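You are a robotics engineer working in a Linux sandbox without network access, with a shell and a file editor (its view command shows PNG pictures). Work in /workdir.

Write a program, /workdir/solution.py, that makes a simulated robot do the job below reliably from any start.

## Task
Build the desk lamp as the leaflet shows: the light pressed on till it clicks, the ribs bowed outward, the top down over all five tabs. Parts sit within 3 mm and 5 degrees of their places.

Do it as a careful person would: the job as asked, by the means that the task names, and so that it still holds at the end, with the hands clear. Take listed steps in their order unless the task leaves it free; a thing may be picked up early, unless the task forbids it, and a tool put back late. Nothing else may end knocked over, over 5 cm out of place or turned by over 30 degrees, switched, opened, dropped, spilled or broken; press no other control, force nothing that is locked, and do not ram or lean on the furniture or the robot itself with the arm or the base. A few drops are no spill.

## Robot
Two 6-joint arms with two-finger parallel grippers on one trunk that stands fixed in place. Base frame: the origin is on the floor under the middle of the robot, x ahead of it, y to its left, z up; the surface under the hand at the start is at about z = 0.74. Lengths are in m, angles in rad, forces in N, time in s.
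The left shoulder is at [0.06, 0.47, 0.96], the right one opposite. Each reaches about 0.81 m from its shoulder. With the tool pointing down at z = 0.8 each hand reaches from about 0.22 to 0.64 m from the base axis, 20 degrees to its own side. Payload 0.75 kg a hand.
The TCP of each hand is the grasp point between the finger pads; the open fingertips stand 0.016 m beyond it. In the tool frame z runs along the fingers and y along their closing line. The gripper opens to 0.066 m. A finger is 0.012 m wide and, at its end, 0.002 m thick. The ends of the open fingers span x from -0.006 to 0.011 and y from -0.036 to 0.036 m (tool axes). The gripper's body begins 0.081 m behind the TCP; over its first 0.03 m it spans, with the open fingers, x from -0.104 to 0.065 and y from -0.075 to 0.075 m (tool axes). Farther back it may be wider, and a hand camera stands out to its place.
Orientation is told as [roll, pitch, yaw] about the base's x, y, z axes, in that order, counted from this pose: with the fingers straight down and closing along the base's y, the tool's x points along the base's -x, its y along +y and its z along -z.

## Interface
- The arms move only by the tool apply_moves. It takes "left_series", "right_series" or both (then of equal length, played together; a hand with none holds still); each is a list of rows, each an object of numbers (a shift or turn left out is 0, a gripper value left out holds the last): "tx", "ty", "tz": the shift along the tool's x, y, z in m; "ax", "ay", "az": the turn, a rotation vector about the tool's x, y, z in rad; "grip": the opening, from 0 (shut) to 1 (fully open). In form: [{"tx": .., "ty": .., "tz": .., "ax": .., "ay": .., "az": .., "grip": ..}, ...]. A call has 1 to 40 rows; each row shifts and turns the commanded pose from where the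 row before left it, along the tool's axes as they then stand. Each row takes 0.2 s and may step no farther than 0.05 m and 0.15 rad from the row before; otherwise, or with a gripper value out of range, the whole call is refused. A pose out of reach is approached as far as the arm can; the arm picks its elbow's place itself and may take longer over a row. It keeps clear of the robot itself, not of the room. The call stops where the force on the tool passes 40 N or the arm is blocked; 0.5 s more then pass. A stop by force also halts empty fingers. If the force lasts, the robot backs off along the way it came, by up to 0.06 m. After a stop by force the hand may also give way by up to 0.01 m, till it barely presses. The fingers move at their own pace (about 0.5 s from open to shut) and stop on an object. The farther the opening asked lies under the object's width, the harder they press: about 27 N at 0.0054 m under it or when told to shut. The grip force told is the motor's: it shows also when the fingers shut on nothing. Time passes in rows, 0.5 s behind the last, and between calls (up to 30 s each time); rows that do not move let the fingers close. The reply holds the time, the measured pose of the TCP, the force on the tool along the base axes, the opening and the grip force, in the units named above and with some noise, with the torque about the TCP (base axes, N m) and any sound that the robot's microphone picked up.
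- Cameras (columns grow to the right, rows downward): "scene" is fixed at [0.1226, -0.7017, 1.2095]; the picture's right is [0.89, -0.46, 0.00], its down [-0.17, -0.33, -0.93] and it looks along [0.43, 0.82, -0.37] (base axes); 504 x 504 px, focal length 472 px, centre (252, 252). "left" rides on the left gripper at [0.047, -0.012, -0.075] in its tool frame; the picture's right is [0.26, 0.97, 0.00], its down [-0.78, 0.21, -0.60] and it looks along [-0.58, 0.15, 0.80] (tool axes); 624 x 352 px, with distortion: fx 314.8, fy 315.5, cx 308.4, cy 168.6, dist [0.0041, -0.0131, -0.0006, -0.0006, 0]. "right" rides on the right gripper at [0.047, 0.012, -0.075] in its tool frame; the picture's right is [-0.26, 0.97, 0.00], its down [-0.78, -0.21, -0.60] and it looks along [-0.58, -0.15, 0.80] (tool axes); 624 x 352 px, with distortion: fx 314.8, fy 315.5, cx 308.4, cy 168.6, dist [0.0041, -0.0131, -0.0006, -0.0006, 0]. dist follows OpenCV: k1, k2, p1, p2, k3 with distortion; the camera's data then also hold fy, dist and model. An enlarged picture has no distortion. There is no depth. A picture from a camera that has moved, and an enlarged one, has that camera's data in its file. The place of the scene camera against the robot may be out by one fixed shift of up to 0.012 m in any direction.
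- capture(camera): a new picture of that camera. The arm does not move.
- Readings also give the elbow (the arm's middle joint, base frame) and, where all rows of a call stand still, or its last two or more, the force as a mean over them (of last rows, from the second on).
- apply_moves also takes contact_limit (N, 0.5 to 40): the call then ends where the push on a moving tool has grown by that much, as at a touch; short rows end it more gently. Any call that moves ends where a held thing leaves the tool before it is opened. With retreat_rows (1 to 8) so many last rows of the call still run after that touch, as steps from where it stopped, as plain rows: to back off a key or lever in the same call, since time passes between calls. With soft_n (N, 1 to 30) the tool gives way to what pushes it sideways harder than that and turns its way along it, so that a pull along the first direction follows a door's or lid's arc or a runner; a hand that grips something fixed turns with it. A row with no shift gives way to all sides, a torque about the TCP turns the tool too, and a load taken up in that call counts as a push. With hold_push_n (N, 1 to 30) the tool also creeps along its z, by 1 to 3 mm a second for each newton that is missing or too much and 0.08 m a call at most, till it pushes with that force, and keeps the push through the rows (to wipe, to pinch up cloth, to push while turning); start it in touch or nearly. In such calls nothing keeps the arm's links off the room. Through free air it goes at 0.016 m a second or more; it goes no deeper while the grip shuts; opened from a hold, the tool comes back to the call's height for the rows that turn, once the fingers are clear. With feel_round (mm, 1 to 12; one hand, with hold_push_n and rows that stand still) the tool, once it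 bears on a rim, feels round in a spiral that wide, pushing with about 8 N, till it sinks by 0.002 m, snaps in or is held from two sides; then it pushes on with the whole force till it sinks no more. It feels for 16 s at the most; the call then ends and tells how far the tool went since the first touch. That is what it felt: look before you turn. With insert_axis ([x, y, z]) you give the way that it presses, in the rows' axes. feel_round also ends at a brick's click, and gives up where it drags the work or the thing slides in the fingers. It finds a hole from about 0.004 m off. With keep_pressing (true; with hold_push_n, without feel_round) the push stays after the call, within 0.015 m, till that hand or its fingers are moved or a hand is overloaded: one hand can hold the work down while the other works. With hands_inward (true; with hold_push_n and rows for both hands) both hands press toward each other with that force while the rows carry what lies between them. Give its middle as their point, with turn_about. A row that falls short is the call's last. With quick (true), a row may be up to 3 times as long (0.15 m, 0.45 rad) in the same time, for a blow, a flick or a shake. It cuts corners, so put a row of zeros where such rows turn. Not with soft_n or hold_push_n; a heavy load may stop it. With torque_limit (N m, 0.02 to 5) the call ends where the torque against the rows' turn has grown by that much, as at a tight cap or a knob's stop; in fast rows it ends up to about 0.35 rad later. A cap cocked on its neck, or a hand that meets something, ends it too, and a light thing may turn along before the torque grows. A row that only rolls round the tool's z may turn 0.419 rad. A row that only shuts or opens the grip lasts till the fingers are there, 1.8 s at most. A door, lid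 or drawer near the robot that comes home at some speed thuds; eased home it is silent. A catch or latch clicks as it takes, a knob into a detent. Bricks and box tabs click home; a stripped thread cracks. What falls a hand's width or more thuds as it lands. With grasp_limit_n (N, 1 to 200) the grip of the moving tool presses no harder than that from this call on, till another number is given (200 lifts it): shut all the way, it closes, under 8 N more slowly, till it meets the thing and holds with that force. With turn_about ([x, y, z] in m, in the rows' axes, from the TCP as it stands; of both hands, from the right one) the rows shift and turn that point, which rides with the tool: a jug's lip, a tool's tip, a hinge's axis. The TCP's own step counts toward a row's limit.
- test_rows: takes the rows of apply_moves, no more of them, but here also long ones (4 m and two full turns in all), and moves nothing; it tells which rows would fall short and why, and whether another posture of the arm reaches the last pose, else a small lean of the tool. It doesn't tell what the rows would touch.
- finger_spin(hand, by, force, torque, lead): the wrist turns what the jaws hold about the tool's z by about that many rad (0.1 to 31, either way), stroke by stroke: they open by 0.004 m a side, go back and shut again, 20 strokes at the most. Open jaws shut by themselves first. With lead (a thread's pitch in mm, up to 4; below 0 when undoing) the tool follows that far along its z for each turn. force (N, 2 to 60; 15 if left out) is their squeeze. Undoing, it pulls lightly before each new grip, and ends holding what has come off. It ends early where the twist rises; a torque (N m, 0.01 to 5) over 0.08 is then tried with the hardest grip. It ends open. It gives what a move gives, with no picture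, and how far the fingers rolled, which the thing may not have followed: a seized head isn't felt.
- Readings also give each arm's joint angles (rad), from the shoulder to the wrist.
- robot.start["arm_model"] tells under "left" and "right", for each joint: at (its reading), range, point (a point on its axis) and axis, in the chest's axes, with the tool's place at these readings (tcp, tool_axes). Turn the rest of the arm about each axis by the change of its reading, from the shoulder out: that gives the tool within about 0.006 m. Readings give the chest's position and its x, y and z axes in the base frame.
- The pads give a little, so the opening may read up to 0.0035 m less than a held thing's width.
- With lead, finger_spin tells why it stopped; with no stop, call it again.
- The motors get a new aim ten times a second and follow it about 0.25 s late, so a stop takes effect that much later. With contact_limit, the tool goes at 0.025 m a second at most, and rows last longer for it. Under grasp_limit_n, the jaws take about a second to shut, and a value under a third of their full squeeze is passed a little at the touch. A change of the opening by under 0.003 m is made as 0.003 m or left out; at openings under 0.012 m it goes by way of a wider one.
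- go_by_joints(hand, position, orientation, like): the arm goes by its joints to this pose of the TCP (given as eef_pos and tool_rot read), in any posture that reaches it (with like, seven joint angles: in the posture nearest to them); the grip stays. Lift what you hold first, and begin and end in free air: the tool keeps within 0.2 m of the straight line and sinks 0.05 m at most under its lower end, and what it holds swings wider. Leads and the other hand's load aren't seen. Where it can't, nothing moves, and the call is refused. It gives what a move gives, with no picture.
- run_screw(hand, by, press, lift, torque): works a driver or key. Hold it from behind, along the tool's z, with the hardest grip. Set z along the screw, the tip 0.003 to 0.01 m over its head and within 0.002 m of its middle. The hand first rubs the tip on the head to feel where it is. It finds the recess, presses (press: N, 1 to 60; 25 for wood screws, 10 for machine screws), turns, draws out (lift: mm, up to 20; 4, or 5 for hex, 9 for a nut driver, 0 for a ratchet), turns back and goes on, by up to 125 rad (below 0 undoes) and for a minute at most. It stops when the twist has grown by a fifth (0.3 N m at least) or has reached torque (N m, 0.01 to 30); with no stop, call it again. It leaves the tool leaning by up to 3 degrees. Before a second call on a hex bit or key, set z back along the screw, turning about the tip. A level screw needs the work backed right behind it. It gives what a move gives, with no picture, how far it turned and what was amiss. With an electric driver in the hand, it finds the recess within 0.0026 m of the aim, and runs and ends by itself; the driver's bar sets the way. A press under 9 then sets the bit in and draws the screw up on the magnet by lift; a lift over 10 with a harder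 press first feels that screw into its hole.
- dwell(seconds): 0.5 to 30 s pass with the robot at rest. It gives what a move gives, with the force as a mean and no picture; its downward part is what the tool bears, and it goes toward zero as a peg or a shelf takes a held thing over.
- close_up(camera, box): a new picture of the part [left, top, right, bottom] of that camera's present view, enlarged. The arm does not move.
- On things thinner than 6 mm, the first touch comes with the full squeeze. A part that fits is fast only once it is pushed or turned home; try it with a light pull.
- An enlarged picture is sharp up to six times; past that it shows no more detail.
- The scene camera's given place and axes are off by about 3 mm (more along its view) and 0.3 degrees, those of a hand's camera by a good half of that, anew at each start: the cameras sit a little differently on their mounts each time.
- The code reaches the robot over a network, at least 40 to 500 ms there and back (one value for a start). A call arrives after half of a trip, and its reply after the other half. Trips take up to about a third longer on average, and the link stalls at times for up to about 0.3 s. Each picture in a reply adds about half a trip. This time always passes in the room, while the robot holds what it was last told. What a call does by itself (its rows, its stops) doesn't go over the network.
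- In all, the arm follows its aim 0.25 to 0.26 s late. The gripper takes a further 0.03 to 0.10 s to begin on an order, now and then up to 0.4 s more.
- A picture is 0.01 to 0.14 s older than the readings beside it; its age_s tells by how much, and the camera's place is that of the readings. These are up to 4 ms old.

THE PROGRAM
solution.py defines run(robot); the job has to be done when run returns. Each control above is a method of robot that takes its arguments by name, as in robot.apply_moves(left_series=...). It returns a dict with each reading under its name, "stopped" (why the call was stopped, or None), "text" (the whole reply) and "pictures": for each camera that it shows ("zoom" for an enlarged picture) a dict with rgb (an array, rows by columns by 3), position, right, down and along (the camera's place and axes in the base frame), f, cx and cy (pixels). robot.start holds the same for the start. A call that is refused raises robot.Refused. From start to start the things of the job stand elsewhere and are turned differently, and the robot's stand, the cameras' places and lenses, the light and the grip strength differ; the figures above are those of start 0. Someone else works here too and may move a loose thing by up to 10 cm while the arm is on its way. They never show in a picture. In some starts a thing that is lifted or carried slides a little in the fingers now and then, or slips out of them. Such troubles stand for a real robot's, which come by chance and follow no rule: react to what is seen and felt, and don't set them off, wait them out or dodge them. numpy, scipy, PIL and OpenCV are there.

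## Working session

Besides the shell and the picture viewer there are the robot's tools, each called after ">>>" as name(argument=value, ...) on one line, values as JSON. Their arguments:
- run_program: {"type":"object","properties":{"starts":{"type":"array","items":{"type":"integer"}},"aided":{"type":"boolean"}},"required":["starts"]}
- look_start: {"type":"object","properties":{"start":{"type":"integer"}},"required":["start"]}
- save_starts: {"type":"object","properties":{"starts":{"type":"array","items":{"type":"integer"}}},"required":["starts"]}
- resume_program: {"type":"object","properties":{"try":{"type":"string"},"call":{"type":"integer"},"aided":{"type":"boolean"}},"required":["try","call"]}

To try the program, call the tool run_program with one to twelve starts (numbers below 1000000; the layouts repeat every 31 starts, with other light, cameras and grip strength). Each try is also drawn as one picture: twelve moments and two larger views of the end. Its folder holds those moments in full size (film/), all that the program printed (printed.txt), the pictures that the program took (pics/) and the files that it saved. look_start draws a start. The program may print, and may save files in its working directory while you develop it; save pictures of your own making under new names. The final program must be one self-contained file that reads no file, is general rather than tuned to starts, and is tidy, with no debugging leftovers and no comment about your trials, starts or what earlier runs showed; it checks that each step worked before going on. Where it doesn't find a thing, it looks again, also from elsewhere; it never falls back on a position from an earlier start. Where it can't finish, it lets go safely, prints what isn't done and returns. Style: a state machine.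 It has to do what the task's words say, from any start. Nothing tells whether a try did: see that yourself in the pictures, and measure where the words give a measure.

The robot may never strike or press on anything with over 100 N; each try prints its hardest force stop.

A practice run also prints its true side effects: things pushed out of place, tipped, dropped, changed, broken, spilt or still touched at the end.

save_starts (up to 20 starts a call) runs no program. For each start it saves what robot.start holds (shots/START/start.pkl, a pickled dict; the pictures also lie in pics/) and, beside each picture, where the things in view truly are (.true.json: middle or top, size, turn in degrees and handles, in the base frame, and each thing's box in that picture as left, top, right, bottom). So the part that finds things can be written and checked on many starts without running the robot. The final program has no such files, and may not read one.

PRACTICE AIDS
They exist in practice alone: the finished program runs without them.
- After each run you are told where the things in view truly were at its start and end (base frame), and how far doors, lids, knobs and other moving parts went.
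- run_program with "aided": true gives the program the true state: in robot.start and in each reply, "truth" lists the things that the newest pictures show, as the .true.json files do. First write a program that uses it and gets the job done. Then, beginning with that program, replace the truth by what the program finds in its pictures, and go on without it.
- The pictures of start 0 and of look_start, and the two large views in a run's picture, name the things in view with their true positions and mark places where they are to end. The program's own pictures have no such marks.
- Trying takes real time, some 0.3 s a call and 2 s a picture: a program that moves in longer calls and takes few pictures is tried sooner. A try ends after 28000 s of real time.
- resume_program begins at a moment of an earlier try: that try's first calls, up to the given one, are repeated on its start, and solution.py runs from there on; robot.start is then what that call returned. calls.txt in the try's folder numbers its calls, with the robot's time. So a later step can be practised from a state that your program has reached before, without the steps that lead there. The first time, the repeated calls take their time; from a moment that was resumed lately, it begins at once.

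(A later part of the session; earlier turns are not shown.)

```bash
cd /workdir/dev && cat p3_arm.py p4_plan.py
```

```text
from p2_vision import *  # DBG


# ---------------------------------------------------------------- the arms

class Calibration:
    """Where the hands truly are at given joint readings. Each arm's zero errors, its give under
    load and its camera's seat are learnt from pictures of the lamp base, which lies level."""

    SPREAD = np.r_[np.full(6, 0.03), np.full(3, 0.03), np.full(3, 1.2 * MM), np.full(3, 0.003)]
    NOISE = np.r_[np.full(3, 0.7 * MM), np.full(3, 0.004)]

    def __init__(self, mounts):
        self.mounts = mounts
        self.values = {side: np.zeros(len(self.SPREAD)) for side in mounts}
        self.places, self.sightings = [], []

    def error(self, side, q):
        error = self.values[side][:6].copy()
        error[[1, 2, 4]] += self.values[side][6:9] * levers(q)[[1, 2, 4]]
        return error

    def tool(self, side, q):
        return forward(SHOULDER[side], q + self.error(side, q))

    def camera(self, side, q):
        return self.tool(side, q) @ self.mounts[side] @ motion(self.values[side][9:])

    def joints(self, side, T, near=None):
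        """The joint readings at which the tool truly stands at T."""
        q = backward(SHOULDER[side], T, near)
        return q - self.error(side, q - self.error(side, q))

    def base_moved(self):
        if self.places and self.places[-1] is not None:
            self.places.append(None)

    def learn(self, side, q, seen):
        """Takes in the base's pose as this arm's camera saw it; returns its pose on the table."""
        base = self.camera(side, q) @ seen
        if not self.places or self.places[-1] is None:
            self.places[-1:] = [np.r_[base[:2, 3], yaw_of(base)]]
        turns = round((self.places[-1][2] - yaw_of(base)) / FIFTH)
        self.sightings.append((side, q, seen @ flat_pose(0, 0, 0, turns * FIFTH), len(self.places) - 1))
        n = len(self.SPREAD)

        def misses(x):
            self.values = {"left": x[:n], "right": x[n:2 * n]}
            self.places = list(x[2 * n:].reshape(-1, 3))
            rows = [difference(self.place(k), self.camera(side_, q_) @ seen_) / self.NOISE
                    for side_, q_, seen_, k in self.sightings]
            return np.concatenate([x[:2 * n] / np.tile(self.SPREAD, 2)] + rows)

        start = np.concatenate([self.values["left"], self.values["right"]] + self.places)
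        misses(least_squares(misses, start, x_scale=0.01, loss="soft_l1", f_scale=3.0, ftol=1e-3, max_nfev=8).x)
        self.misses = misses(np.concatenate([self.values["left"], self.values["right"]] + self.places))[2 * n:].reshape(-1, 6) * self.NOISE  # DBG
        return self.place(-1)

    def place(self, k):
        x, y, yaw = self.places[k]
        return flat_pose(x, y, BASE.level, yaw)


def read_pose(reply, side):
    return pose(Rotation.from_euler("xyz", reply[side + "_tool_rot"]).as_matrix() @ DOWNWARD, reply[side + "_eef_pos"])


def eased(n):
    """n fractions of a way that begin and end gently."""
    steps = np.minimum(1, np.minimum(np.arange(1, n + 1) / 2, np.arange(n, 0, -1) / 3))
    return np.cumsum(steps) / steps.sum()


class Arm:
    """Moves one hand to true poses, making up for the sag and the friction of its soft joints."""

    SAG = np.array([0.0, 0.05, 0.03, 0.0, 0.0, 0.0])
    FRICTION = np.array([0.0045, 0.013, 0.0105, 0.005, 0.006, 0.008])
    STIFFNESS = np.array([95.0, 165.0, 245.0, 48.0, 79.0, 15.0])
    SLACK = np.array([1.0, 1.9, 2.2]) * MM
    SHAKE = (1.3, -1.15, 1.0, -0.85, 0.7, -0.55, 0.0)
    OPENING = 0.066

    def __init__(self, robot, side, calibration):
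        self.robot, self.side, self.calibration = robot, side, calibration
        self.shoulder = SHOULDER[side]
        self.take(robot.start)
        self.command, self.goal = read_pose(robot.start, side), self.q
        self.trim, self.adrift = np.zeros(6), True
        self.lens = {key: value for key, value in robot.start["pictures"][side].items() if key != "rgb"}
        self.mat = np.array([165.0, 180.0, 146.0])

    def take(self, reply):
        """Takes in a reply; the finely told position of the tool sharpens the coarsely told angles."""
        self.reply, self.width = reply, reply[self.side + "_grip_width"]
        q = np.delete(reply[self.side + "_joint angles"], 2) * JOINT_SIGNS[self.side]
        near, told = forward(self.shoulder, q), read_pose(reply, self.side)
        weights = np.repeat([20.0, 1.0], 3)
        miss = np.r_[told[:3, 3] - near[:3, 3], rotvec(told[:3, :3] @ near[:3, :3].T)] * weights
        system = np.vstack([jacobian(self.shoulder, q, near[:3, 3]) * weights[:, None], np.eye(6)])
        self.q = q + np.linalg.lstsq(system, np.r_[miss, np.zeros(6)], rcond=None)[0]

    @property
    def tool(self):
        return self.calibration.tool(self.side, self.q)

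    def aim(self, q):
        """The joint command that leaves the arm at q."""
        return q - self.SAG * levers(q) + self.trim

    def give(self, force, point):
        """How far the joint commands must lead for the tool to push with this force at this point."""
        return jacobian(self.shoulder, self.q, point)[:3].T @ force / self.STIFFNESS

    @property
    def force(self):
        """The force on the tool."""
        return np.array(self.reply.get(self.side + "_mean force", self.reply[self.side + "_wrist_force"]))

    def send(self, commands, opening=None, **options):
        """Plays joint commands, one for each row; returns why the call stopped, if it did."""
        rows = []
        for command in commands:
            for target in between(self.command, forward(self.shoulder, command), 0.048, 0.145):
                rows.append(dict(zip(("tx", "ty", "tz", "ax", "ay", "az"), difference(self.command, target).tolist())))
                self.command = target
        if opening is not None:
            rows[0]["grip"] = min(1.0, opening / self.OPENING)
        return self.play(rows, **options)

    def play(self, rows, **options):
        for k in range(0, len(rows), 40):
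            self.take(self.robot.apply_moves(**{self.side + "_series": rows[k:k + 40]}, **options))
            if self.reply["stopped"] or "hold_push_n" in options or "soft_n" in options:
                self.adrift, self.goal = True, self.q
                self.command = forward(self.shoulder, self.aim(self.q))
                return self.reply["stopped"]
        return None

    def swing(self, q):
        """Goes by the joints, through free air; the robot's command then agrees with the one kept here."""
        self.goal, command = q, self.aim(q)
        self.command = forward(self.shoulder, command)
        angles = Rotation.from_matrix(self.command[:3, :3] @ DOWNWARD).as_euler("xyz")
        like = np.insert(command * JOINT_SIGNS[self.side], 2, 0.0)
        self.take(self.robot.go_by_joints(hand=self.side, position=self.command[:3, 3].tolist(),
                                          orientation=angles.tolist(), like=like.tolist()))
        self.adrift = bool(self.reply["stopped"])
        if self.adrift:
            raise Trouble(f"the {self.side} arm was stopped: {self.reply['stopped']}")

    def anchor(self):
        if self.adrift:
            self.swing(self.goal)

    @property
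    def target(self):
        return self.calibration.tool(self.side, self.goal)

    def way(self, targets, speed):
        """Joint readings along straight lines through the targets; the hand never rolls through its stop."""
        way = [self.goal]
        for B in targets:
            A = self.calibration.tool(self.side, way[-1])
            turn = rotvec(B[:3, :3] @ A[:3, :3].T)
            middle = pose(rot(turn / 2) @ A[:3, :3], (A[:3, 3] + B[:3, 3]) / 2)
            rolls = [way[-1][5]] + [backward(self.shoulder, T, way[-1])[5] for T in (middle, B)]
            if abs(turn[2]) > 0.3 and abs(np.diff(rolls)).max() > np.pi:
                turn -= unit(turn) * 2 * np.pi
            for s in eased(int(max(norm(B[:3, 3] - A[:3, 3]) / (0.2 * speed), norm(turn) / 0.125)) + 3):
                T = pose(rot(turn * s) @ A[:3, :3], A[:3, 3] + s * (B[:3, 3] - A[:3, 3]))
                way.append(self.calibration.joints(self.side, T, way[-1]))
        return np.array(way)

    def glide(self, *targets, speed=0.17, opening=None, **options):
        """Moves through the targets; returns why it stopped short, if it did."""
        way = self.way(targets, speed)
        drag = self.FRICTION * np.tanh(np.diff(way, axis=0) / 0.0003)
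        commands = [self.aim(q) + d for q, d in zip(way[1:], drag)]
        self.goal = way[-1]
        return self.send(commands + [commands[-1], self.aim(self.goal)], opening, **options)

    def move(self, *targets, **options):
        stop = self.glide(*targets, **options)
        if stop:
            raise Trouble(f"the {self.side} arm was stopped: {stop}")

    def settle(self, T, within=1.0 * MM, tries=3):
        """Shakes the joints into the middle of their friction till the tool stands at T."""
        self.goal = self.calibration.joints(self.side, T, self.goal)
        for _ in range(tries):
            if self.send([self.aim(self.goal) + size * self.FRICTION for size in self.SHAKE]):
                raise Trouble(f"the {self.side} arm was stopped: {self.reply['stopped']}")
            self.trim += 0.5 * np.clip(self.goal - self.q, -0.01, 0.01) * (self.SAG > 0)
            miss = difference(T, self.tool)
            self.robot.note("   settle", self.side, miss[:3] / MM, miss[3:] / DEG, "trim", self.trim * 1000)  # DBG
            if norm(miss[:2]) < within and abs(miss[2]) < 2 * within and norm(miss[3:]) < 6 * within:
                break

    def hold(self, shift=0.0):
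        """The joint command for the goal, led by a shift."""
        return backward(self.shoulder, shifted(forward(self.shoulder, self.aim(self.goal)), shift), self.goal)

    def inch(self, T, point, within, tries=10):
        """Edges a point of the tool to where it lies at T, leading the command till the joints yield.
        Returns the shift of the command that keeps it there."""
        self.goal = self.calibration.joints(self.side, T, self.goal)
        axes, lead = rot_z(self.goal[0]), np.zeros(3)
        for k in range(tries + 1):
            miss = (carry(T, point) - carry(self.tool, point)) @ axes
            off = abs(miss) > (within, within, 0.7 * MM)
            self.robot.note("   inch", miss / MM, lead / MM, difference(T, self.tool)[3:] * 1000)  # DBG
            if not off.any() or k == tries:
                return -axes @ miss
            sign = np.sign(miss)
            lead = off * np.where(lead * miss > 0, lead + sign * 0.5 * MM, sign * self.SLACK)
            self.send([self.hold(axes @ (lead - 0.4 * miss))] * 2)

    def grip(self, opening, force=None):
        options = {} if force is None else {"grasp_limit_n": force}
        self.play([{"grip": min(1.0, opening / self.OPENING)}], **options)
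        return self.width

    def look(self, centre=None, radius=None):
        """A picture of the hand's camera: all of it, or enlarged around a ball."""
        if centre is None:
            data = self.robot.capture(camera=self.side)["pictures"][self.side]
        else:
            x, y, z = carry(inverse(self.calibration.camera(self.side, self.q)), centre)
            f, size = self.lens["f"], np.array([624, 352])
            half = np.clip(f * radius * norm([x, y, z]) / z ** 2, 30, 175) * size / size[1]
            middle = np.clip([self.lens["cx"] + f * x / z, self.lens["cy"] + f * y / z], half, size - half)
            box = np.r_[middle - half, middle + half].round().astype(int).tolist()
            data = self.robot.close_up(camera=self.side, box=box)["pictures"]["zoom"]
        self.q = backward(self.shoulder, camera_pose(data) @ inverse(self.calibration.mounts[self.side]), self.q)
        mat = mat_colour(data["rgb"])
        self.mat = self.mat if mat is None else mat
        view = View(data, self.calibration.camera(self.side, self.q), self.mat)
        view.side, view.q = self.side, self.q
        self.robot.keep(view, data)  # DBG
        return view
from p3_arm import *  # DBG


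# ---------------------------------------------------------------- room and reach

TIP = np.array([3.0, 0.0, 16.0]) * MM      # the middle between the fingertips, in the tool's frame
PINCH = {"base": (16 * MM, 0.5 * MM), "top": (34 * MM, 4 * MM),      # width and height at which a part is taken
         "light": (49 * MM, 6 * MM), "tube": (56 * MM, 88 * MM)}
RIB_GRASP = pose(np.diag([1.0, -1.0, -1.0]), np.array([6.0, 0.0, 74.0]) * MM)
LEAFLET_FOOT, LEAFLET_SLOPE, LEAFLET_TOP = 0.61, 0.3, 1.01


def hand_points(opening):
    """Points on the outside of the gripper, in the tool's frame."""
    half = opening / MM / 2
    fingers = [(3 - s / 22 + i * (5 + s / 3), j * (half + out), 16 - s) for s in (0, 22, 44, 66)
               for i in (-1, 1) for j in (-1, 1) for out in (0.07 * s, 2 + 0.37 * s)]
    rail = [(x, y, z) for x, z in ((-16, -75), (22, -75), (-36, -95), (30, -95)) for y in range(-76, 77, 38)]
    camera = [(x, y, z) for x, z in ((45, -73), (65, -80)) for y in (-30, 0, 30)]
    bracket = [(x, y, z) for x, z in ((-40, -85), (-70, -108), (-102, -95), (-118, -118)) for y in (-22, 22)]
    return np.vstack([np.array(fingers + rail + camera + bracket) * MM, ring(48, -150, 8), ring(48, -200, 8)])


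def posts(part, T):
    """The room that a part takes, as upright cylinders: x, y, radius and the height of the top."""
    if part.name == "block":
        centres = carry(T, [(0, y, 0) for y in np.linspace(-0.09, 0.09, 7)])
        return np.array([(x, y, 0.039, TABLE + part.height) for x, y, _ in centres])
    return np.array([(T[0, 3], T[1, 3], part.radius, T[2, 3] - part.level + TABLE + part.height)])


def swept(part, A, B):
    return np.vstack([posts(part, T) for T in [A] + between(A, B)])


def gap(one, other):
    if not len(one) or not len(other):
        return 1.0
    return (norm(one[:, None, :2] - other[None, :, :2]) - one[:, None, 2] - other[None, :, 2]).min()


def clearance(T, opening, obstacles, wall):
    """How far the gripper at T stays from the obstacles, the table and the leaflet behind them."""
    points = carry(T, hand_points(opening))
    aside = norm(points[:, None, :2] - obstacles[None, :, :2]) - obstacles[:, 2]
    above = points[:, None, 2] - obstacles[:, 3]
    apart = np.hypot(np.maximum(aside, 0), np.maximum(above, 0)) + np.minimum(np.maximum(aside, above), 0)
    before = np.maximum(wall + LEAFLET_SLOPE * (points[:, 2] - TABLE) - points[:, 0], points[:, 2] - LEAFLET_TOP)
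    return min(apart.min(initial=1.0), before.min() + 0.01, points[32:, 2].min() - TABLE)


def backed(T, by):
    return T @ pose(None, (0, 0, -by))


def raised(side, T, z):
    """T at that height or above, drawn toward the shoulder as far as the arm needs."""
    T = shifted(T, UP * max(0.0, z - T[2, 3]))
    wrist = T[:3, 3] - T[:3, 2] * HAND - SHOULDER[side]
    excess = norm(wrist[:2]) - np.sqrt((WRIST_REACH - MM) ** 2 - wrist[2] ** 2)
    return shifted(T, -max(0.0, excess) * unit(wrist * (1, 1, 0)))


def pinch(side, part, T, turn, lean):
    """The tool pose that takes a round part, turned from the arm's own direction and leaning outward."""
    R = tool_axes(bearing(side, T[:3, 3]) + turn, lean)
    return pose(R, T[:3, 3] + UP * (PINCH[part.name][1] + 5 * MM * np.sin(lean)) - R @ TIP)


def opening_for(part):
    return min(Arm.OPENING, PINCH[part.name][0] + 0.024)


def pinch_serves(side, part, places, turn, lean, obstacles, least):
    """Whether this grasp can take the part at its first place and bring it to the others."""
    first = pinch(side, part, places[0], turn, lean)
    grasps = [T @ inverse(places[0]) @ first for T in places]
    way = [backed(first, 0.08)] + between(backed(first, 0.08), first) + between(first, grasps[-1])
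    if not reaches(side, *way) or not all(reaches(side, shifted(T, 0.05 * UP)) for T in grasps):
        return False
    wall = max(LEAFLET_FOOT, places[0][0, 3] + part.radius)
    return all(clearance(backed(T, by), opening_for(part), obstacles, wall) > least
               for T in grasps for by in (0, 0.04, 0.08))


def choose_pinch(side, part, places, obstacles, leans=(0.0, 0.3, 0.5, 0.65, 0.8)):
    """The most upright grasp, as turn and lean, that serves at all these places of the part."""
    for least in (0.012, 0.004):
        for lean in leans:
            for turn in (0, 0.3, -0.3, 0.45, -0.45, 0.6, -0.6, 0.9, -0.9, 1.3, -1.3, 1.7, -1.7):
                if pinch_serves(side, part, places, turn, lean, obstacles, least):
                    return turn, lean
    return None


def free_places(part, T, keep_out, later):
    """Places for a loose part, the nearest first, where the left hand can take it straight from above."""
    places = grid_poses(np.arange(0.28, 0.56, 0.025), np.arange(-0.05, 0.62, 0.025), part.level)
    for place in places[np.argsort(norm(places[:, :3, 3] - T[:3, 3]))]:
        if (0.29 < norm(place[:2, 3] - SHOULDER["left"][:2]) < 0.545 and place[0, 3] - part.radius > 0.25
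                and gap(posts(part, place), keep_out) > 0.025 and choose_pinch("left", part, [place], later, (0.0,))):
            yield place


def plan_shift(part, T, obstacles, keep_out, later):
    """Which arm brings a loose part to which free place, with which grasp; None if neither can."""
    for side in ("left", "right"):
        if choose_pinch(side, part, [T], obstacles):
            for place, _ in zip(free_places(part, T, keep_out, later), range(40)):
                place = place @ flat_pose(0, 0, 0, yaw_of(T) + bearing(side, place[:3, 3]) - bearing(side, T[:3, 3]))
                grasp = choose_pinch(side, part, [T, place], obstacles)
                if grasp:
                    return side, place, grasp
    return None


def block_grasp(T):
    """The right hand takes the block across its width at its right end, leaning away from the ribs."""
    along = T[:3, 1] * np.sign(T[1, 1])
    R = tool_axes(np.arctan2(along[1], along[0]), 0.8)
    return pose(R, T[:3, 3] - 0.097 * along - 0.010 * UP - R @ TIP)


def block_posture(A, B):
    """Whether the right wrist is flipped to slide the block from A to B; None if the arm cannot do it."""
    first, last = block_grasp(A), block_grasp(B)
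    way = [backed(first, 0.09)] + between(backed(first, 0.09), first) + between(first, last) + between(last, backed(last, 0.09))
    return next((flip for flip in (False, True) if reaches("right", *way, flip=flip)), None)


def slot_pose(base, k):
    """Where the k-th rib stands in the base."""
    return base @ flat_pose(0, 0, 0, k * FIFTH) @ flat_pose(SLOT_RADIUS, 0, 0)


def slots_in_reach(base, spare=0.0):
    grasps = [slot_pose(base, k) @ RIB_GRASP for k in range(5)]
    return all(reaches("left", shifted(T, by * UP) @ flat_pose(0, 0, 0, roll), spare=spare)
               for T in grasps for by in (0, 0.16) for roll in (-0.06, 0.06))


def ribs_in_reach(block, seats, spare=0.0):
    return all(reaches("left", shifted(block @ RIB_SEATS[k] @ RIB_GRASP, 0.05 * UP), spare=spare) for k in seats)


def block_goal(block, seats, obstacles):
    """The nearest place for the block from which the left hand can take every rib."""
    part, yaw = block_with(()), yaw_of(block)
    places = grid_poses(np.arange(0.29, 0.46, 0.02), np.arange(-0.02, 0.2, 0.02), part.level, yaw + np.arange(-2, 3) * 0.2)
    costs = norm(places[:, :3, 3] - block[:3, 3]) + 0.15 * norm(places[:, :3, 0] - block[:3, 0])
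    for T in places[np.argsort(costs)]:
        if (ribs_in_reach(T, seats, 0.018) and posts(part, T)[:, 0].min() > 0.275
                and gap(swept(part, block, T), obstacles) > 0.012 and block_posture(block, T) is not None):
            return T
    return None


def base_goal(base, lane, block, loose):
    """Where to build: within easy reach of the left arm, clear of the block's lane, and with as
    little as may be in the way. The base is turned so that no slot needs the wrist's blind angle."""
    best, least = None, np.inf
    for T in grid_poses(np.arange(0.30, 0.53, 0.02), np.arange(0.14, 0.5, 0.02), BASE.level):
        distance = norm(T[:2, 3] - SHOULDER["left"][:2])
        if not 0.36 < distance < 0.465 or gap(posts(BASE, T), lane) < 0.025:
            continue
        off = wrap(yaw_of(base) - bearing("left", T[:3, 3]), FIFTH)
        T = T @ flat_pose(0, 0, 0, yaw_of(base) - off + np.copysign(max(abs(off), 0.4), off))
        way = swept(BASE, base, T)
        if gap(way, block) < min(0.015, gap(posts(BASE, base), block) - MM):
            continue
        cost = norm(T[:3, 3] - base[:3, 3]) + 2 * abs(distance - 0.42) + 0.3 * sum(gap(way, x) < 0.015 for x in loose)
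        if cost < least:
            best, least = T, cost
    return best
```

```bash
cd /workdir/dev && cat p5_job.py harness.py cfg.py
```

```text
from p4_plan import *  # DBG


# ---------------------------------------------------------------- the job

ON_TABLE = np.array([10 * MM, 10 * MM, 1.5 * MM, 0.005, 0.005, 0.1])     # how far a fit may stray from its guess
ANYHOW = np.array([0.03, 0.03, 0.03, 0.1, 0.1, 0.1])
CRUISE = 0.985
PARK = {"left": pose(tool_axes(0.0), (0.33, 0.52, 1.03)), "right": pose(tool_axes(0.0), (0.31, -0.45, 1.03))}
SURVEY = (("right", 0.29, -0.33, 0.0), ("right", 0.28, -0.18, 0.0), ("left", 0.28, 0.12, -0.35),
          ("left", 0.26, 0.15, 0.05), ("left", 0.27, 0.35, 0.0), ("left", 0.30, 0.55, 0.0))
LEAST_MATCH = {"base": 0.55, "top": 0.62, "light": 0.6, "tube": 0.35, "block": 0.42}


class Job:
    """The state machine. Each state looks at how things stand, does one step and names the next."""

    def __init__(self, robot):
        self.robot = robot
        self.calibration = Calibration({side: inverse(read_pose(robot.start, side))
                                        @ camera_pose(robot.start["pictures"][side]) for side in SHOULDER})
        self.arms = {side: Arm(robot, side, self.calibration) for side in SHOULDER}
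        self.left, self.right = self.arms["left"], self.arms["right"]
        self.seats = list(range(5))       # the block's seats that still hold a rib
        self.slots = []                   # the base's slots that hold one
        self.parts = {"base": BASE, "light": PUCK, "tube": TUBE, "top": TOP, "block": block_with(self.seats)}
        self.at = {}                      # where the parts are that stand on the table by themselves
        self.fitted = []
        self.block_home = self.block_goal = self.site = None

    def run(self, state):
        while state is not None:
            self.robot.checkpoint(self, state.__name__)  # DBG
            if state.__name__ == self.robot.cfg.get("stop"): return  # DBG
            state = state()

    # ------------------------------------------------------------ what stands where

    def obstacles(self, *but):
        rows = [posts(self.parts[name], T) for name, T in self.at.items() if name not in but]
        if "tube" in self.fitted and "base" not in but:
            rows.append([(*self.at["base"][:2, 3], 0.078 if self.slots else 0.03, BASE.level + RIB_TOP)])
        return np.vstack(rows + [np.zeros((0, 4))])

    def bodies(self, *but):
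        """Convex bodies of the things that may hide an edge."""
        upright = [(self.parts[name], T) for name, T in self.at.items() if name in ("light", "tube") and name not in but]
        upright += [(self.parts[name], self.at["base"]) for name in self.fitted if name in ("light", "tube")]
        bodies = [carry(T, np.vstack([ring(part.radius / MM, z, 24) for z in (0, part.height / MM)])) for part, T in upright]
        ribs = [slot_pose(self.at["base"], k) for k in self.slots]
        if "block" in self.at and "block" not in but:
            ribs += [self.at["block"] @ RIB_SEATS[k] for k in self.seats]
        return bodies + [carry(T, RIB_CORNERS) for T in ribs]

    # ------------------------------------------------------------ getting about

    def travel(self, arm, T, flip=False):
        """Brings the empty hand to T, over everything on the table."""
        if arm.target[2, 3] < CRUISE - 0.02:
            arm.move(raised(arm.side, arm.target, CRUISE))
        over = raised(arm.side, T, CRUISE)
        q = backward(arm.shoulder, over)
        arm.swing(self.calibration.joints(arm.side, over, flipped(q) if flip else q))
        if T[2, 3] < CRUISE:
            arm.move(T)

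    def park(self, arm):
        if norm(arm.target[:3, 3] - PARK[arm.side][:3, 3]) > 0.03:
            self.travel(arm, PARK[arm.side])

    def bring(self, arm, T, hang, *but):
        """Carries a part that reaches hang below the tool to T, just over what stands on the way."""
        start = arm.target
        way = np.array([(*x[:2, 3], 0.1, 0) for x in [start] + between(start, T)])
        tops = [post[3] for post in self.obstacles(*but) if gap(way, post[None]) < 0.02]
        level = max(tops + [TABLE]) + hang + 0.02
        stops = [raised(arm.side, start, level), raised(arm.side, T, level), T]
        arm.anchor()
        arm.move(*(B for A, B in zip([start] + stops, stops) if norm(difference(A, B)) > 1e-4))

    def viewpoint(self, side, point, turn, lean, distance):
        """A tool pose from which the camera sees the point between the fingers; None if there is none."""
        mount = self.calibration.mounts[side]
        for more in np.arange(0, 1.1, 0.1):
            R = tool_axes(bearing(side, point) + turn, lean + more)
            for farther in (0.0, 0.03, 0.06, 0.1):
                sight = (distance + farther) * mount[:3, :3] @ unit(np.array([0, -0.15, 1]))
                T = pose(R, point - R @ (sight + mount[:3, 3]))
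                if reaches(side, T) and T[2, 3] > 0.935 and 0.2 < T[0, 3] < 0.6:
                    return T
        return None

    # ------------------------------------------------------------ looking

    def sight_base(self, arm, slack):
        """Measures the base from where the arm is and lets the calibration learn from it."""
        near = self.at["base"]
        view = arm.look(near[:3, 3], BASE.radius + 0.01 + slack)
        T, match = spot(view, BASE, near[:2, 3], (slack + 0.01, slack + 0.01))
        if match < 0.4:
            return False
        T, share, count = fit(view, BASE.edges, T, ANYHOW, 6 * MM, self.bodies())
        self.robot.note("  sight", arm.side, match, share, count, "d", (T[:3, 3] - near[:3, 3]) / MM, "tilt", tilt_of(T) / DEG)  # DBG
        if share < 0.6 or count < 130:
            return False
        self.at["base"] = self.calibration.learn(arm.side, view.q, inverse(view.pose) @ T)
        return True

    def calibrate(self, arm, stations, least):
        """Looks at the base from these stations (turn, lean, distance)."""
        seen = 0
        for turn, lean, distance in stations:
            T = self.viewpoint(arm.side, self.at["base"][:3, 3], turn, lean, distance)
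            if T is not None:
                self.travel(arm, T)
                known = sum(side == arm.side for side, *_ in self.calibration.sightings)
                seen += self.sight_base(arm, 0.02 if known > 1 else 0.06)
        self.robot.note("  calibrated", arm.side, seen, self.calibration.values[arm.side] * 1000, "worst", abs(self.calibration.misses).max(axis=0) * 1000)  # DBG
        if seen < least:
            raise Trouble(f"the {arm.side} camera did not see the base well enough")

    def candidates(self, views, name):
        """The best match for a part in these views, apart from where other parts stand."""
        part, best = self.parts[name], (LEAST_MATCH[name], None)
        for view in views:
            view.pose = self.calibration.camera(view.side, view.q)
            T, match = spot(view, part)
            if match > best[0] and gap(posts(part, T), self.obstacles(name)) > -0.02:
                best = match, T
        self.robot.note("  spotted", name, best[0], None if best[1] is None else best[1][:3, 3] / MM)  # DBG
        return best[1]

    def measure(self, arm, name, slack=0.0):
        """Measures a part on the table from where the arm is; slack is how far off it may be."""
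        part, T = self.parts[name], self.at[name]
        middle = T[:3, 3] + UP * (TABLE + part.height / 2 - part.level)
        view = arm.look(middle, np.hypot(part.radius, part.height / 3) + 0.006 + slack)
        match = 1.0
        if slack:
            T, match = spot(view, part, T[:2, 3], (slack, slack))
            if match < LEAST_MATCH[name]:
                raise Trouble(f"the {name} is not where it was")
        T, share, count = fit(view, part.edges, T, ON_TABLE, 5 * MM, self.bodies(name))
        self.robot.note("  measure", name, match, share, count, "d", (T[:3, 3] - self.at[name][:3, 3]) / MM, "tilt", tilt_of(T) / DEG)  # DBG
        if share < 0.35 or count < 30:
            raise Trouble(f"the {name} is not where it was")
        yaw = yaw_of(self.at[name])
        self.at[name] = flat_pose(*T[:3, 3], yaw + (wrap(yaw_of(T) - yaw, part.period) if part.period else 0))
        return self.at[name]

    # ------------------------------------------------------------ taking and leaving round parts

    def take(self, arm, name, turn, lean):
        """Grips a round part; returns its pose in the tool's frame."""
        part = self.parts[name]
        self.park(self.right if arm is self.left else self.left)
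        middle = self.at[name][:3, 3] + UP * (TABLE + part.height / 2 - part.level)
        self.travel(arm, self.viewpoint(arm.side, middle, turn, max(lean - 0.3, -0.2), 0.27))
        grasp = pinch(arm.side, part, self.measure(arm, name, 0.025), turn, lean)
        near = backed(grasp, TABLE + part.height - part.level - PINCH[name][1] + 0.012)
        arm.move(backed(near, 0.04), near, opening=opening_for(part))
        arm.settle(near, 1.5 * MM, 2)
        grasp = pinch(arm.side, part, self.measure(arm, name), turn, lean)
        arm.move(grasp, speed=0.06)
        self.robot.note("  at grasp", difference(grasp, arm.tool)[:3] / MM, difference(grasp, arm.tool)[3:] / DEG)  # DBG
        width = arm.grip(0.0, 12 if name == "tube" else 200)
        self.robot.note("  gripped", name, width / MM, arm.reply[arm.side + "_gripper_force"])  # DBG
        if abs(width + MM - PINCH[name][0]) > 4 * MM:
            raise Trouble(f"the fingers missed the {name}")
        T = self.measure(arm, name)
        self.robot.note("  in hand", name, (inverse(arm.tool) @ T)[:3, 3] / MM)  # DBG
        return inverse(arm.tool) @ T

    def leave(self, arm, opening, back):
        arm.grip(opening)
        arm.move(backed(arm.target, back), speed=0.1)
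        arm.anchor()
        arm.grip(Arm.OPENING)

    def shift(self, name, keep_out, later):
        """Moves a loose part to a free place where the left hand can take it from above."""
        part = self.parts[name]
        plan = plan_shift(part, self.at[name], self.obstacles(name), np.vstack([self.obstacles(name), keep_out]), later)
        if plan is None:
            raise Trouble(f"there is no way to move the {name}")
        side, place, (turn, lean) = plan
        self.robot.note("  shift", name, side, place[:3, 3] / MM, turn, lean)  # DBG
        arm = self.arms[side]
        held = self.take(arm, name, turn, lean)
        goal = place @ inverse(held)
        self.bring(arm, shifted(goal, 0.008 * UP), goal[2, 3] - TABLE, name)
        arm.move(shifted(goal, -0.002 * UP), speed=0.03)
        self.robot.note("  put", name, difference(goal, arm.tool)[:3] / MM, arm.width / MM)  # DBG
        self.at[name] = place
        self.leave(arm, opening_for(part), 0.08)

    # ------------------------------------------------------------ states

    def survey(self):
        views = []
        for side, x, y, yaw in SURVEY:
            self.park(self.right if side == "left" else self.left)
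            self.travel(self.arms[side], pose(tool_axes(yaw, -0.25), (x, y, 1.08)))
            views.append(self.arms[side].look())
        self.at["base"] = self.candidates([view for view in views if view.side == "left"], "base")
        self.calibrate(self.left, ((0, -0.3, 0.3), (0.8, -0.1, 0.3), (-0.8, -0.1, 0.3), (0, 0.3, 0.38)), 2)
        self.park(self.left)
        self.calibrate(self.right, ((0, -0.1, 0.33), (0.6, 0.3, 0.36), (-0.6, 0.2, 0.33), (0, 0.5, 0.5)), 1)
        for name in ("block", "light", "tube", "top"):
            self.at[name] = self.candidates(views, name)
        return self.make_room

    def make_room(self):
        block = self.parts["block"]
        self.block_goal = block_goal(self.at["block"], self.seats, np.zeros((0, 4)))
        self.lane = swept(block, self.at["block"], self.block_goal)
        loose = ("tube", "light", "top")
        self.site = base_goal(self.at["base"], self.lane, posts(block, self.at["block"]),
                              [posts(self.parts[name], self.at[name]) for name in loose])
        way = swept(BASE, self.at["base"], self.site)
        lamp = np.array([(*self.site[:2, 3], 0.078, BASE.level + RIB_TOP)])
        for name in loose:
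            if gap(way, posts(self.parts[name], self.at[name])) < 0.015:
                self.shift(name, np.vstack([way, self.lane]) if name == "top" else way,
                           np.vstack([self.obstacles(name, "base"), lamp if name == "top" else posts(BASE, self.site)]))
        return self.slide_base

    def slide_base(self):
        arm, start = self.left, self.at["base"]
        turn, lean = choose_pinch("left", BASE, [start] + between(start, self.site, 0.05), self.obstacles("base"))
        held = self.take(arm, "base", turn, lean)
        goal = self.site @ inverse(held)
        arm.move(shifted(goal, -0.003 * UP), speed=0.06)
        self.robot.note("  slid", difference(goal, arm.tool)[:3] / MM, difference(goal, arm.tool)[3:] / DEG, arm.width / MM)  # DBG
        self.at["base"] = flat_pose(*(arm.tool @ held)[:2, 3], BASE.level, yaw_of(self.site))
        self.calibration.base_moved()
        arm.goal = arm.q
        arm.send([arm.aim(arm.q)] * 2)
        self.leave(arm, opening_for(BASE), 0.08)
        self.calibrate(arm, ((0, -0.3, 0.28), (1.3, -0.2, 0.28), (2.5, -0.2, 0.28), (-1.3, -0.2, 0.28), (-2.5, -0.2, 0.28)), 3)
        self.robot.note("  base", difference(self.site, self.at["base"])[:3] / MM, wrap(yaw_of(self.at["base"]) - yaw_of(self.site), FIFTH) / DEG, slots_in_reach(self.at["base"]))  # DBG
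        return self.fit_light

    def take_upright(self, name):
        part = self.parts[name]
        if not choose_pinch("left", part, [self.at[name]], self.obstacles(name), (0.0,)):
            self.shift(name, np.zeros((0, 4)), self.obstacles(name))
        turn, lean = choose_pinch("left", part, [self.at[name]], self.obstacles(name), (0.0,))
        held = self.take(self.left, name, turn, lean)
        del self.at[name]
        return held

    def fit_light(self):
        arm = self.left
        held = self.take_upright("light")
        R = tool_axes(bearing("left", self.at["base"][:3, 3]))
        seat = pose(R, self.at["base"][:3, 3] - R @ held[:3, 3])
        self.bring(arm, shifted(seat, 0.03 * UP), seat[2, 3] - BASE.level)
        arm.move(shifted(seat, 0.011 * UP), speed=0.05)
        arm.settle(shifted(seat, 0.011 * UP))
        arm.glide(seat, speed=0.02)
        self.robot.note("  lowered", difference(seat, arm.tool)[:3] / MM, difference(seat, arm.tool)[3:] / DEG, arm.force)  # DBG
        q0 = arm.q
        R = rot_z(bearing("left", seat[:3, 3]))
        rec = []
        for F in [(0,0,-5),(0,0,-10),(5,0,-10),(-5,0,-10),(0,5,-10),(0,-5,-10),(0,0,-10),(0,0,-15),(0,0,-20),(0,0,-25),(0,0,-30),(0,0,-15),(0,0,0)]:
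            c = arm.aim(q0) + arm.give(R @ F, self.at["base"][:3, 3])
            arm.send([c] * 4)
            tau = -jacobian(arm.shoulder, arm.q, forward(arm.shoulder, arm.q)[:3, 3]).T @ np.r_[arm.force, arm.reply["left_moment"]]
            rec.append((c - arm.aim(arm.q), tau))
            self.robot.note("  push", F, difference(seat, arm.tool)[:3] / MM, difference(seat, arm.tool)[3:] / DEG, R.T @ arm.force, "lead", rec[-1][0] * 1000, "tau", tau * 10)  # DBG
        view = arm.look()
        self.leave(arm, opening_for(PUCK), 0.08)
        self.fitted.append("light")
        arm.look()
        self.robot.note("  truth", self.robot.true("puck light"), self.robot.true("lamp base"))  # DBG
        return self.fit_tube

    def fit_tube(self):
        arm = self.left
        held = self.take_upright("tube")
        R = tool_axes(bearing("left", self.at["base"][:3, 3]))
        seat = pose(R, self.at["base"][:3, 3] - R @ held[:3, 3])
        self.bring(arm, shifted(seat, 0.045 * UP), seat[2, 3] - BASE.level + 0.02)
        view = arm.look()
        arm.move(shifted(seat, 0.028 * UP), speed=0.05)
        arm.settle(shifted(seat, 0.028 * UP))
        arm.glide(shifted(seat, -0.004 * UP), speed=0.03)
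        self.robot.note("  lowered", difference(seat, arm.tool)[:3] / MM, difference(seat, arm.tool)[3:] / DEG, arm.width / MM)  # DBG
        arm.play([{}] * 5, hold_push_n=8, feel_round=3)
        self.robot.note("  pressed", difference(seat, arm.tool)[:3] / MM, difference(seat, arm.tool)[3:] / DEG, arm.width / MM)  # DBG
        view = arm.look()
        self.leave(arm, opening_for(TUBE), 0.08)
        self.fitted.append("tube")
        arm.look()
        self.robot.note("  truth", self.robot.true("shade tube"), self.robot.true("lamp base"))  # DBG
        return self.bring_block

    def slide_block(self, goal, flip):
        arm = self.right
        self.park(self.left)
        self.travel(arm, backed(block_grasp(self.at["block"]), 0.09), flip)
        for back in (0.09, 0.035):
            near = backed(block_grasp(self.at["block"]), back)
            arm.move(near, speed=0.08)
            arm.settle(near, 1.0 * MM, 2)
            self.measure(arm, "block")
        grasp = block_grasp(self.at["block"])
        arm.move(grasp, speed=0.05)
        self.robot.note("  at grasp", difference(grasp, arm.tool)[:3] / MM, difference(grasp, arm.tool)[3:] / DEG)  # DBG
        width = arm.grip(0.0, 200)
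        self.robot.note("  gripped block", width / MM)  # DBG
        arm.look()
        if abs(width - 0.059) > 4 * MM:
            raise Trouble("the fingers missed the block")
        held = inverse(arm.tool) @ self.at["block"]
        arm.move(goal @ inverse(held), speed=0.07)
        T = arm.tool @ held
        self.robot.note("  slid block", difference(goal, T)[:3] / MM, difference(goal, T)[3:] / DEG, arm.width / MM)  # DBG
        self.at["block"] = flat_pose(*T[:2, 3], goal[2, 3], yaw_of(T))
        arm.look()
        self.leave(arm, Arm.OPENING, 0.09)
        self.measure(arm, "block")
        self.park(arm)

    def bring_block(self):
        lamp = self.obstacles("top", "block")
        if gap(self.lane, posts(TOP, self.at["top"])) < 0.015 or not choose_pinch("left", TOP, [self.at["top"]], lamp, (0.0,)):
            self.shift("top", self.lane, lamp)
        self.park(self.left)
        self.travel(self.right, self.viewpoint("right", self.at["block"][:3, 3] + 0.03 * UP, 0, -0.2, 0.36))
        self.block_home = self.measure(self.right, "block", 0.03)
        goal = block_goal(self.at["block"], self.seats, self.obstacles("block"))
        self.slide_block(goal, block_posture(self.at["block"], goal))
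        return self.fit_rib

    def fit_rib(self):
        return None
"""Development-only wrapper: notes, overlays, logs and checkpoints."""
import pickle, io, os, time, traceback, numpy as np, cv2
class Dev:
    def __init__(s,robot):
        s._r=robot; s.start=robot.start; s.Refused=robot.Refused; s.log=[]; s.n=0; s.view=None; s.views=[]; s.t=robot.start.get('time_s',0)
        s.f=open('notes.txt','w'); os.makedirs('ov',exist_ok=True); s.truth=robot.start.get('truth'); s.t0=time.time(); s.tag=''
    def note(s,*a):
        def fm(x):
            if isinstance(x,np.ndarray): return '['+' '.join('%.1f'%v if abs(x).max()>=1.5 else '%.3f'%v if abs(x).max()<1.5 and len(x)<4 and False else '%.2f'%v for v in x.ravel())+']'
            if isinstance(x,(float,np.floating)): return '%.3f'%x if abs(x)<2 else '%.1f'%x
            return str(x)
        print('%d|%.0f'%(s.n,s.t),*[fm(x) for x in a],file=s.f,flush=True)
    def flush(s):
        if s.view is not None:
            import dbg
            im=dbg.overlay(s.view); cv2.imwrite('ov/%04d.jpg'%s.view.n,im[...,::-1],[1,92]); s.view=None
    def keep(s,view,data):
        s.flush(); view.n=s.n; s.view=view
        np.save('ov/%04d.npy'%s.n,data['rgb'])
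        s.views.append(dict({k:v for k,v in data.items() if k!='rgb'},n=s.n,pose=view.pose,q=view.q,side=view.side,truth=s.truth,tag=s.tag,mat=(data['rgb'][0,0]+4.0)/view.colour[0,0]-4))
    def true(s,name):
        return [t for t in (s.truth or []) if t['name']==name]
    def __getattr__(s,name):
        if name.startswith('__'): raise AttributeError(name)
        f=getattr(s._r,name)
        def call(**k):
            s.n+=1
            try: r=f(**k)
            except s.Refused as e: s.note('REFUSED',name,e); raise
            s.t=r.get('time_s',s.t)
            if r.get('truth') is not None and r.get('pictures'): s.truth=r['truth']
            s.log.append((s.n,name,k,{a:b for a,b in r.items() if a!='pictures'},s.tag))
            extra=[l for l in r.get('text','').split('\n') if l and not l.startswith(('left_','right_','time_s','chest','left joints','right joints','The left joints','The right joints')) and 'joints allow a turn' not in l and not l.startswith(('stops so far','stopped in'))] if name not in('capture','close_up') else []
            if extra or r.get('stopped'): s.note('  >>',r.get('stopped'),'|',' / '.join(extra)[:400])
            return r
        return call
    def checkpoint(s,job,name):
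        s.tag=name; s.note('==',name,'real %.0f'%(time.time()-s.t0))
        p=pickle.Pickler(open('ck_%04d_%s.pkl'%(s.n,name),'wb')); p.persistent_id=lambda o:'robot' if o is s else None
        p.dump((job,name,s.n))
    def restore(s,file):
        u=pickle.Unpickler(open(file,'rb')); u.persistent_load=lambda i:s
        job,name,s.n=u.load()
        import p2_vision as V
        job.parts={"base": V.BASE, "light": V.PUCK, "tube": V.TUBE, "top": V.TOP, "block": V.block_with(job.seats)}
        return job,name
    def save(s):
        s.flush(); pickle.dump((s.log,s.views),open('log.pkl','wb'))
def main(robot,Job):
    import json
    cfg=json.load(open('/workdir/dev/cfg.json')); dev=Dev(robot); dev.cfg=cfg
    try:
        if robot.start['time_s']>1:
            best=None
            for f in cfg['resume'].values():
                job,name=dev.restore(f)
                d=sum(np.linalg.norm(np.subtract(a.reply[k+'_eef_pos'],robot.start[k+'_eef_pos'])) for k,a in job.arms.items())
                if best is None or d<best[0]: best=d,f
            job,name=dev.restore(best[1]); dev.note('resumed',best,os.getcwd())
            if cfg.get('x'):
                import importlib; importlib.import_module(cfg['x']).experiment(job)
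            else: job.run(getattr(job,cfg.get('state') or name))
        else:
            job=Job(dev); job.run(job.survey)
    except SystemExit: pass
    except Exception as e: traceback.print_exc(file=dev.f); print("CRASH",repr(e))
    finally: dev.save()
def views(run):
    from p2_vision import View
    log,vs=pickle.load(open(f'/workdir/runs/{run}/log.pkl','rb')); return log,{v['n']:dict(v,run=run) for v in vs}
def view(d):
    from p2_vision import View
    v=View(dict(d,rgb=np.load(f"/workdir/runs/{d['run']}/ov/{d['n']:04d}.npy")),d['pose'],d['mat']); v.q=d['q']; v.side=d['side']; return v
#!/usr/bin/env python3
"""cfg.py key=value ... ; resume=run:state picks the last checkpoint of that state"""
import sys,json,glob
c={'resume':{}}
for a in sys.argv[1:]:
    k,v=a.split('=',1)
    if k=='resume':
        for item in v.split(','):
            run,state,*i=item.split(':'); f=sorted(glob.glob(f'/workdir/runs/{run}/ck_*_{state}.pkl'))[int(i[0]) if i else -1]
            c['resume'][run.split('start')[1].split('_')[0]]=f; print(run,'call',int(f.split('ck_')[1][:4]))
    else:
        try: c[k]=json.loads(v)
        except: c[k]=v
json.dump(c,open('/workdir/dev/cfg.json','w'))
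```

```bash
cd /workdir && ls runs | tail -30; ls runs/017_start5; cat runs/017_start5/notes.txt | cut -c1-200 | tail -60; cat dev/dbg.py; cat dev/x1.py
```

```text
010_start1
010_start12
010_start19
010_start21
010_start24
010_start26
010_start3
010_start30
010_start4
010_start5
010_start6
010_start8
011_start0
012_start0
012_start19
012_start30
012_start5
013_start0
014_start0
015_start0
016_start5
017_start5
018_start5
019_start5
020_start5
021_start5
022_start5
023_start5
024_start5
025_start5
calls.txt
ck_0076_fit_light.pkl
ck_0111_fit_tube.pkl
ck_0135_bring_block.pkl
film
film.png
log.pkl
notes.txt
ov
pics
printed.txt
solution.py
111|195 == fit_tube real 108
112|198   >> None | stops so far: 2, the hardest at 46 N
113|200   >> None | stops so far: 2, the hardest at 46 N
114|201   >> None | stops so far: 2, the hardest at 46 N
115|201   measure tube 0.359 0.924 133 d [-2.1 2.6 0.2] tilt 0.246
116|205   >> None | stops so far: 2, the hardest at 46 N
117|207   >> None | stops so far: 2, the hardest at 46 N
117|207    settle left [0.7 0.1 2.2] [0.01 -0.12 0.00] trim [0.6 -2.0 -1.3 1.0 3.0 -0.7]
118|207   measure tube 1.000 0.975 118 d [-0.43 1.04 -0.21] tilt 0.106
119|210   >> None | stops so far: 2, the hardest at 46 N
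119|210   at grasp [2.6 -0.2 0.6] [-0.07 0.45 -0.09]
120|211   >> None | stops so far: 2, the hardest at 46 N
120|211   gripped tube 55.4 9.7
121|211   measure tube 1.000 0.960 121 d [-0.06 -0.24 0.12] tilt 0.411
121|211   in hand tube [1.6 -0.0 103.2]
122|218   >> None | stops so far: 2, the hardest at 46 N
124|220   >> None | stops so far: 2, the hardest at 46 N
125|223   >> None | stops so far: 2, the hardest at 46 N
125|223    settle left [0.98 0.93 -0.84] [-0.00 0.11 -0.11] trim [-1.1 0.3 -2.5 0.9 0.3 -0.9]
126|225   >> None | stops so far: 2, the hardest at 46 N
126|225    settle left [-0.76 0.75 -0.52] [-0.06 -0.20 0.15] trim [-2.1 0.7 -1.6 0.0 1.8 -3.6]
127|227   >> None | stops so far: 2, the hardest at 46 N
127|227    settle left [0.21 -0.28 -0.12] [-0.07 0.03 -0.24] trim [-1.2 1.1 -1.8 -1.0 1.2 1.1]
128|230   >> None | stops so far: 2, the hardest at 46 N
128|230   lowered [-1.34 0.34 -0.08] [-0.13 -0.30 0.06] 55.3
129|240   >> stopped in row 5 (left hand): it sank and bears again, or is held from two sides; the commanded pose is now the measured one | the left tool went since the first touch: [0.0016, -0.0002, 
129|240   pressed [-3.1 1.5 5.0] [0.11 -0.99 0.31] 55.3
131|241   >> None | stops so far: 2, the hardest at 46 N
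132|244   >> None | stops so far: 2, the hardest at 46 N
133|245   >> None | stops so far: 2, the hardest at 46 N
134|246   >> None | stops so far: 2, the hardest at 46 N
135|246   truth [{'name': 'shade tube', 'centre': [0.444, 0.27, 0.82], 'size': [0.056, 0.056, 0.111], 'yaw': -45.0, 'tilt': 0, 'foot_top_z': [0.764, 0.875]}] [{'name': 'lamp base', 'centre': [0.443, 0
135|246 == bring_block real 207
136|248   >> None | stops so far: 2, the hardest at 46 N
137|250   >> None | stops so far: 2, the hardest at 46 N
138|252   >> None | stops so far: 2, the hardest at 46 N
139|252   measure block 0.778 0.428 317 d [0.5 0.6 1.8] tilt 0.667
140|256   >> None | stops so far: 2, the hardest at 46 N
141|258   >> None | stops so far: 2, the hardest at 46 N
142|260   >> None | stops so far: 2, the hardest at 46 N
143|262   >> None | stops so far: 2, the hardest at 46 N
143|262    settle right [0.43 -0.72 -0.12] [0.01 0.33 -0.26] trim [-1.1 -0.0 2.1 3.1 2.2 0.9]
144|264   >> None | stops so far: 2, the hardest at 46 N
144|264    settle right [0.4 1.6 1.6] [-0.30 0.15 0.06] trim [-2.7 0.6 -2.6 6.4 4.3 1.1]
145|264   measure block 1.000 0.176 127 d [-3.5 -1.5 -0.9] tilt 0.247
Traceback (most recent call last):
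  File "/workdir/dev/harness.py", line 60, in main
    job.run(getattr(job,cfg.get('state') or name))
    ~~~~~~~^^^^^^^^^^^^^^^^^^^^^^^^^^^^^^^^^^^^^^^
  File "/workdir/dev/p5_job.py", line 35, in run
    state = state()
  File "/workdir/dev/p5_job.py", line 334, in bring_block
    self.slide_block(goal, block_posture(self.at["block"], goal))
    ~~~~~~~~~~~~~~~~^^^^^^^^^^^^^^^^^^^^^^^^^^^^^^^^^^^^^^^^^^^^^
  File "/workdir/dev/p5_job.py", line 307, in slide_block
    self.measure(arm, "block")
    ~~~~~~~~~~~~^^^^^^^^^^^^^^
  File "/workdir/dev/p5_job.py", line 146, in measure
    raise Trouble(f"the {name} is not where it was")
p1_core.Trouble: the block is not where it was
from p2_vision import *
PAL=np.array([(128,0,128),(0,160,0),(140,70,30),(230,200,120),(255,120,0),(255,255,0),(255,255,255),(0,0,0),(0,0,255)],np.uint8)
def label_img(v):
    o=PAL[v.labels].copy(); o[v.hidden]=(o[v.hidden]//2+(0,0,70)); return o
def overlay(v,k=1,crop=None):
    im=np.clip(v.colour*[165,180,150],0,255).astype(np.uint8)
    im=cv2.resize(im,None,fx=k,fy=k,interpolation=cv2.INTER_CUBIC)
    noise=max(0.7,v.focal[0]/900)
    for places,miss,uv,*_ in getattr(v,'debug',[]):
        for p,m in zip(uv,miss):
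            cv2.circle(im,(int(p[0]*k),int(p[1]*k)),0 if k<2 else 1,(0,0,255) if abs(m)<1.5*noise else (255,0,0),-1)
    return im
def mark(im,v,P,col=(255,0,255),k=1):
    for p in v.project(np.atleast_2d(P)): cv2.circle(im,(int(p[0]*k),int(p[1]*k)),1,col,-1)
def sheet(ims,cols,out='/workdir/my/m1.png'):
    h=max(i.shape[0] for i in ims); w=max(i.shape[1] for i in ims); rows=-(-len(ims)//cols)
    W=np.zeros((rows*h,cols*w,3),np.uint8)
    for k,i in enumerate(ims): W[k//cols*h:k//cols*h+i.shape[0],k%cols*w:k%cols*w+i.shape[1]]=i
    cv2.imwrite(out,W[...,::-1])
def text(im,s,y=15): cv2.putText(im,s,(4,y),0,0.5,(255,255,255),3); cv2.putText(im,s,(4,y),0,0.5,(200,0,0),1)
NAMES={'base':'lamp base','top':'lamp top','light':'puck light','tube':'shade tube','block':'slotted block'}
from p5_job import *
import pickle
def experiment(job):
    arm=job.left; rb=job.robot; B=job.at['base']; arm.trim*=(arm.SAG>0)
    point=np.array([0,0,0.09])
    for k,(dx,dy,yaw) in enumerate([(0,0,0),(0.002,0.003,0),(-0.003,0.001,0),(0.03,0,1.2),(-0.03,0.02,-1.2),(0,0.04,2.4),(0,0.04,2.4),(0,0.04,2.4)]):
        T=pose(tool_axes(bearing('left',B[:3,3])+yaw),B[:3,3]+(dx,dy,0.09))
        arm.move(shifted(T,0.03*UP)) if k else job.travel(arm,shifted(T,0.03*UP))
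        arm.move(T,speed=0.05); arm.settle(T,1.5*MM,1)
        s=arm.inch(T,point,0.35*MM); R=rot_z(arm.q[0]); out=[]
        for d in (3,5,7):
            arm.send([arm.hold(s-d*MM*UP)]*2); out.append(R.T@(carry(arm.tool,point)-carry(T,point))/MM)
        rb.note('descent',*out)
```

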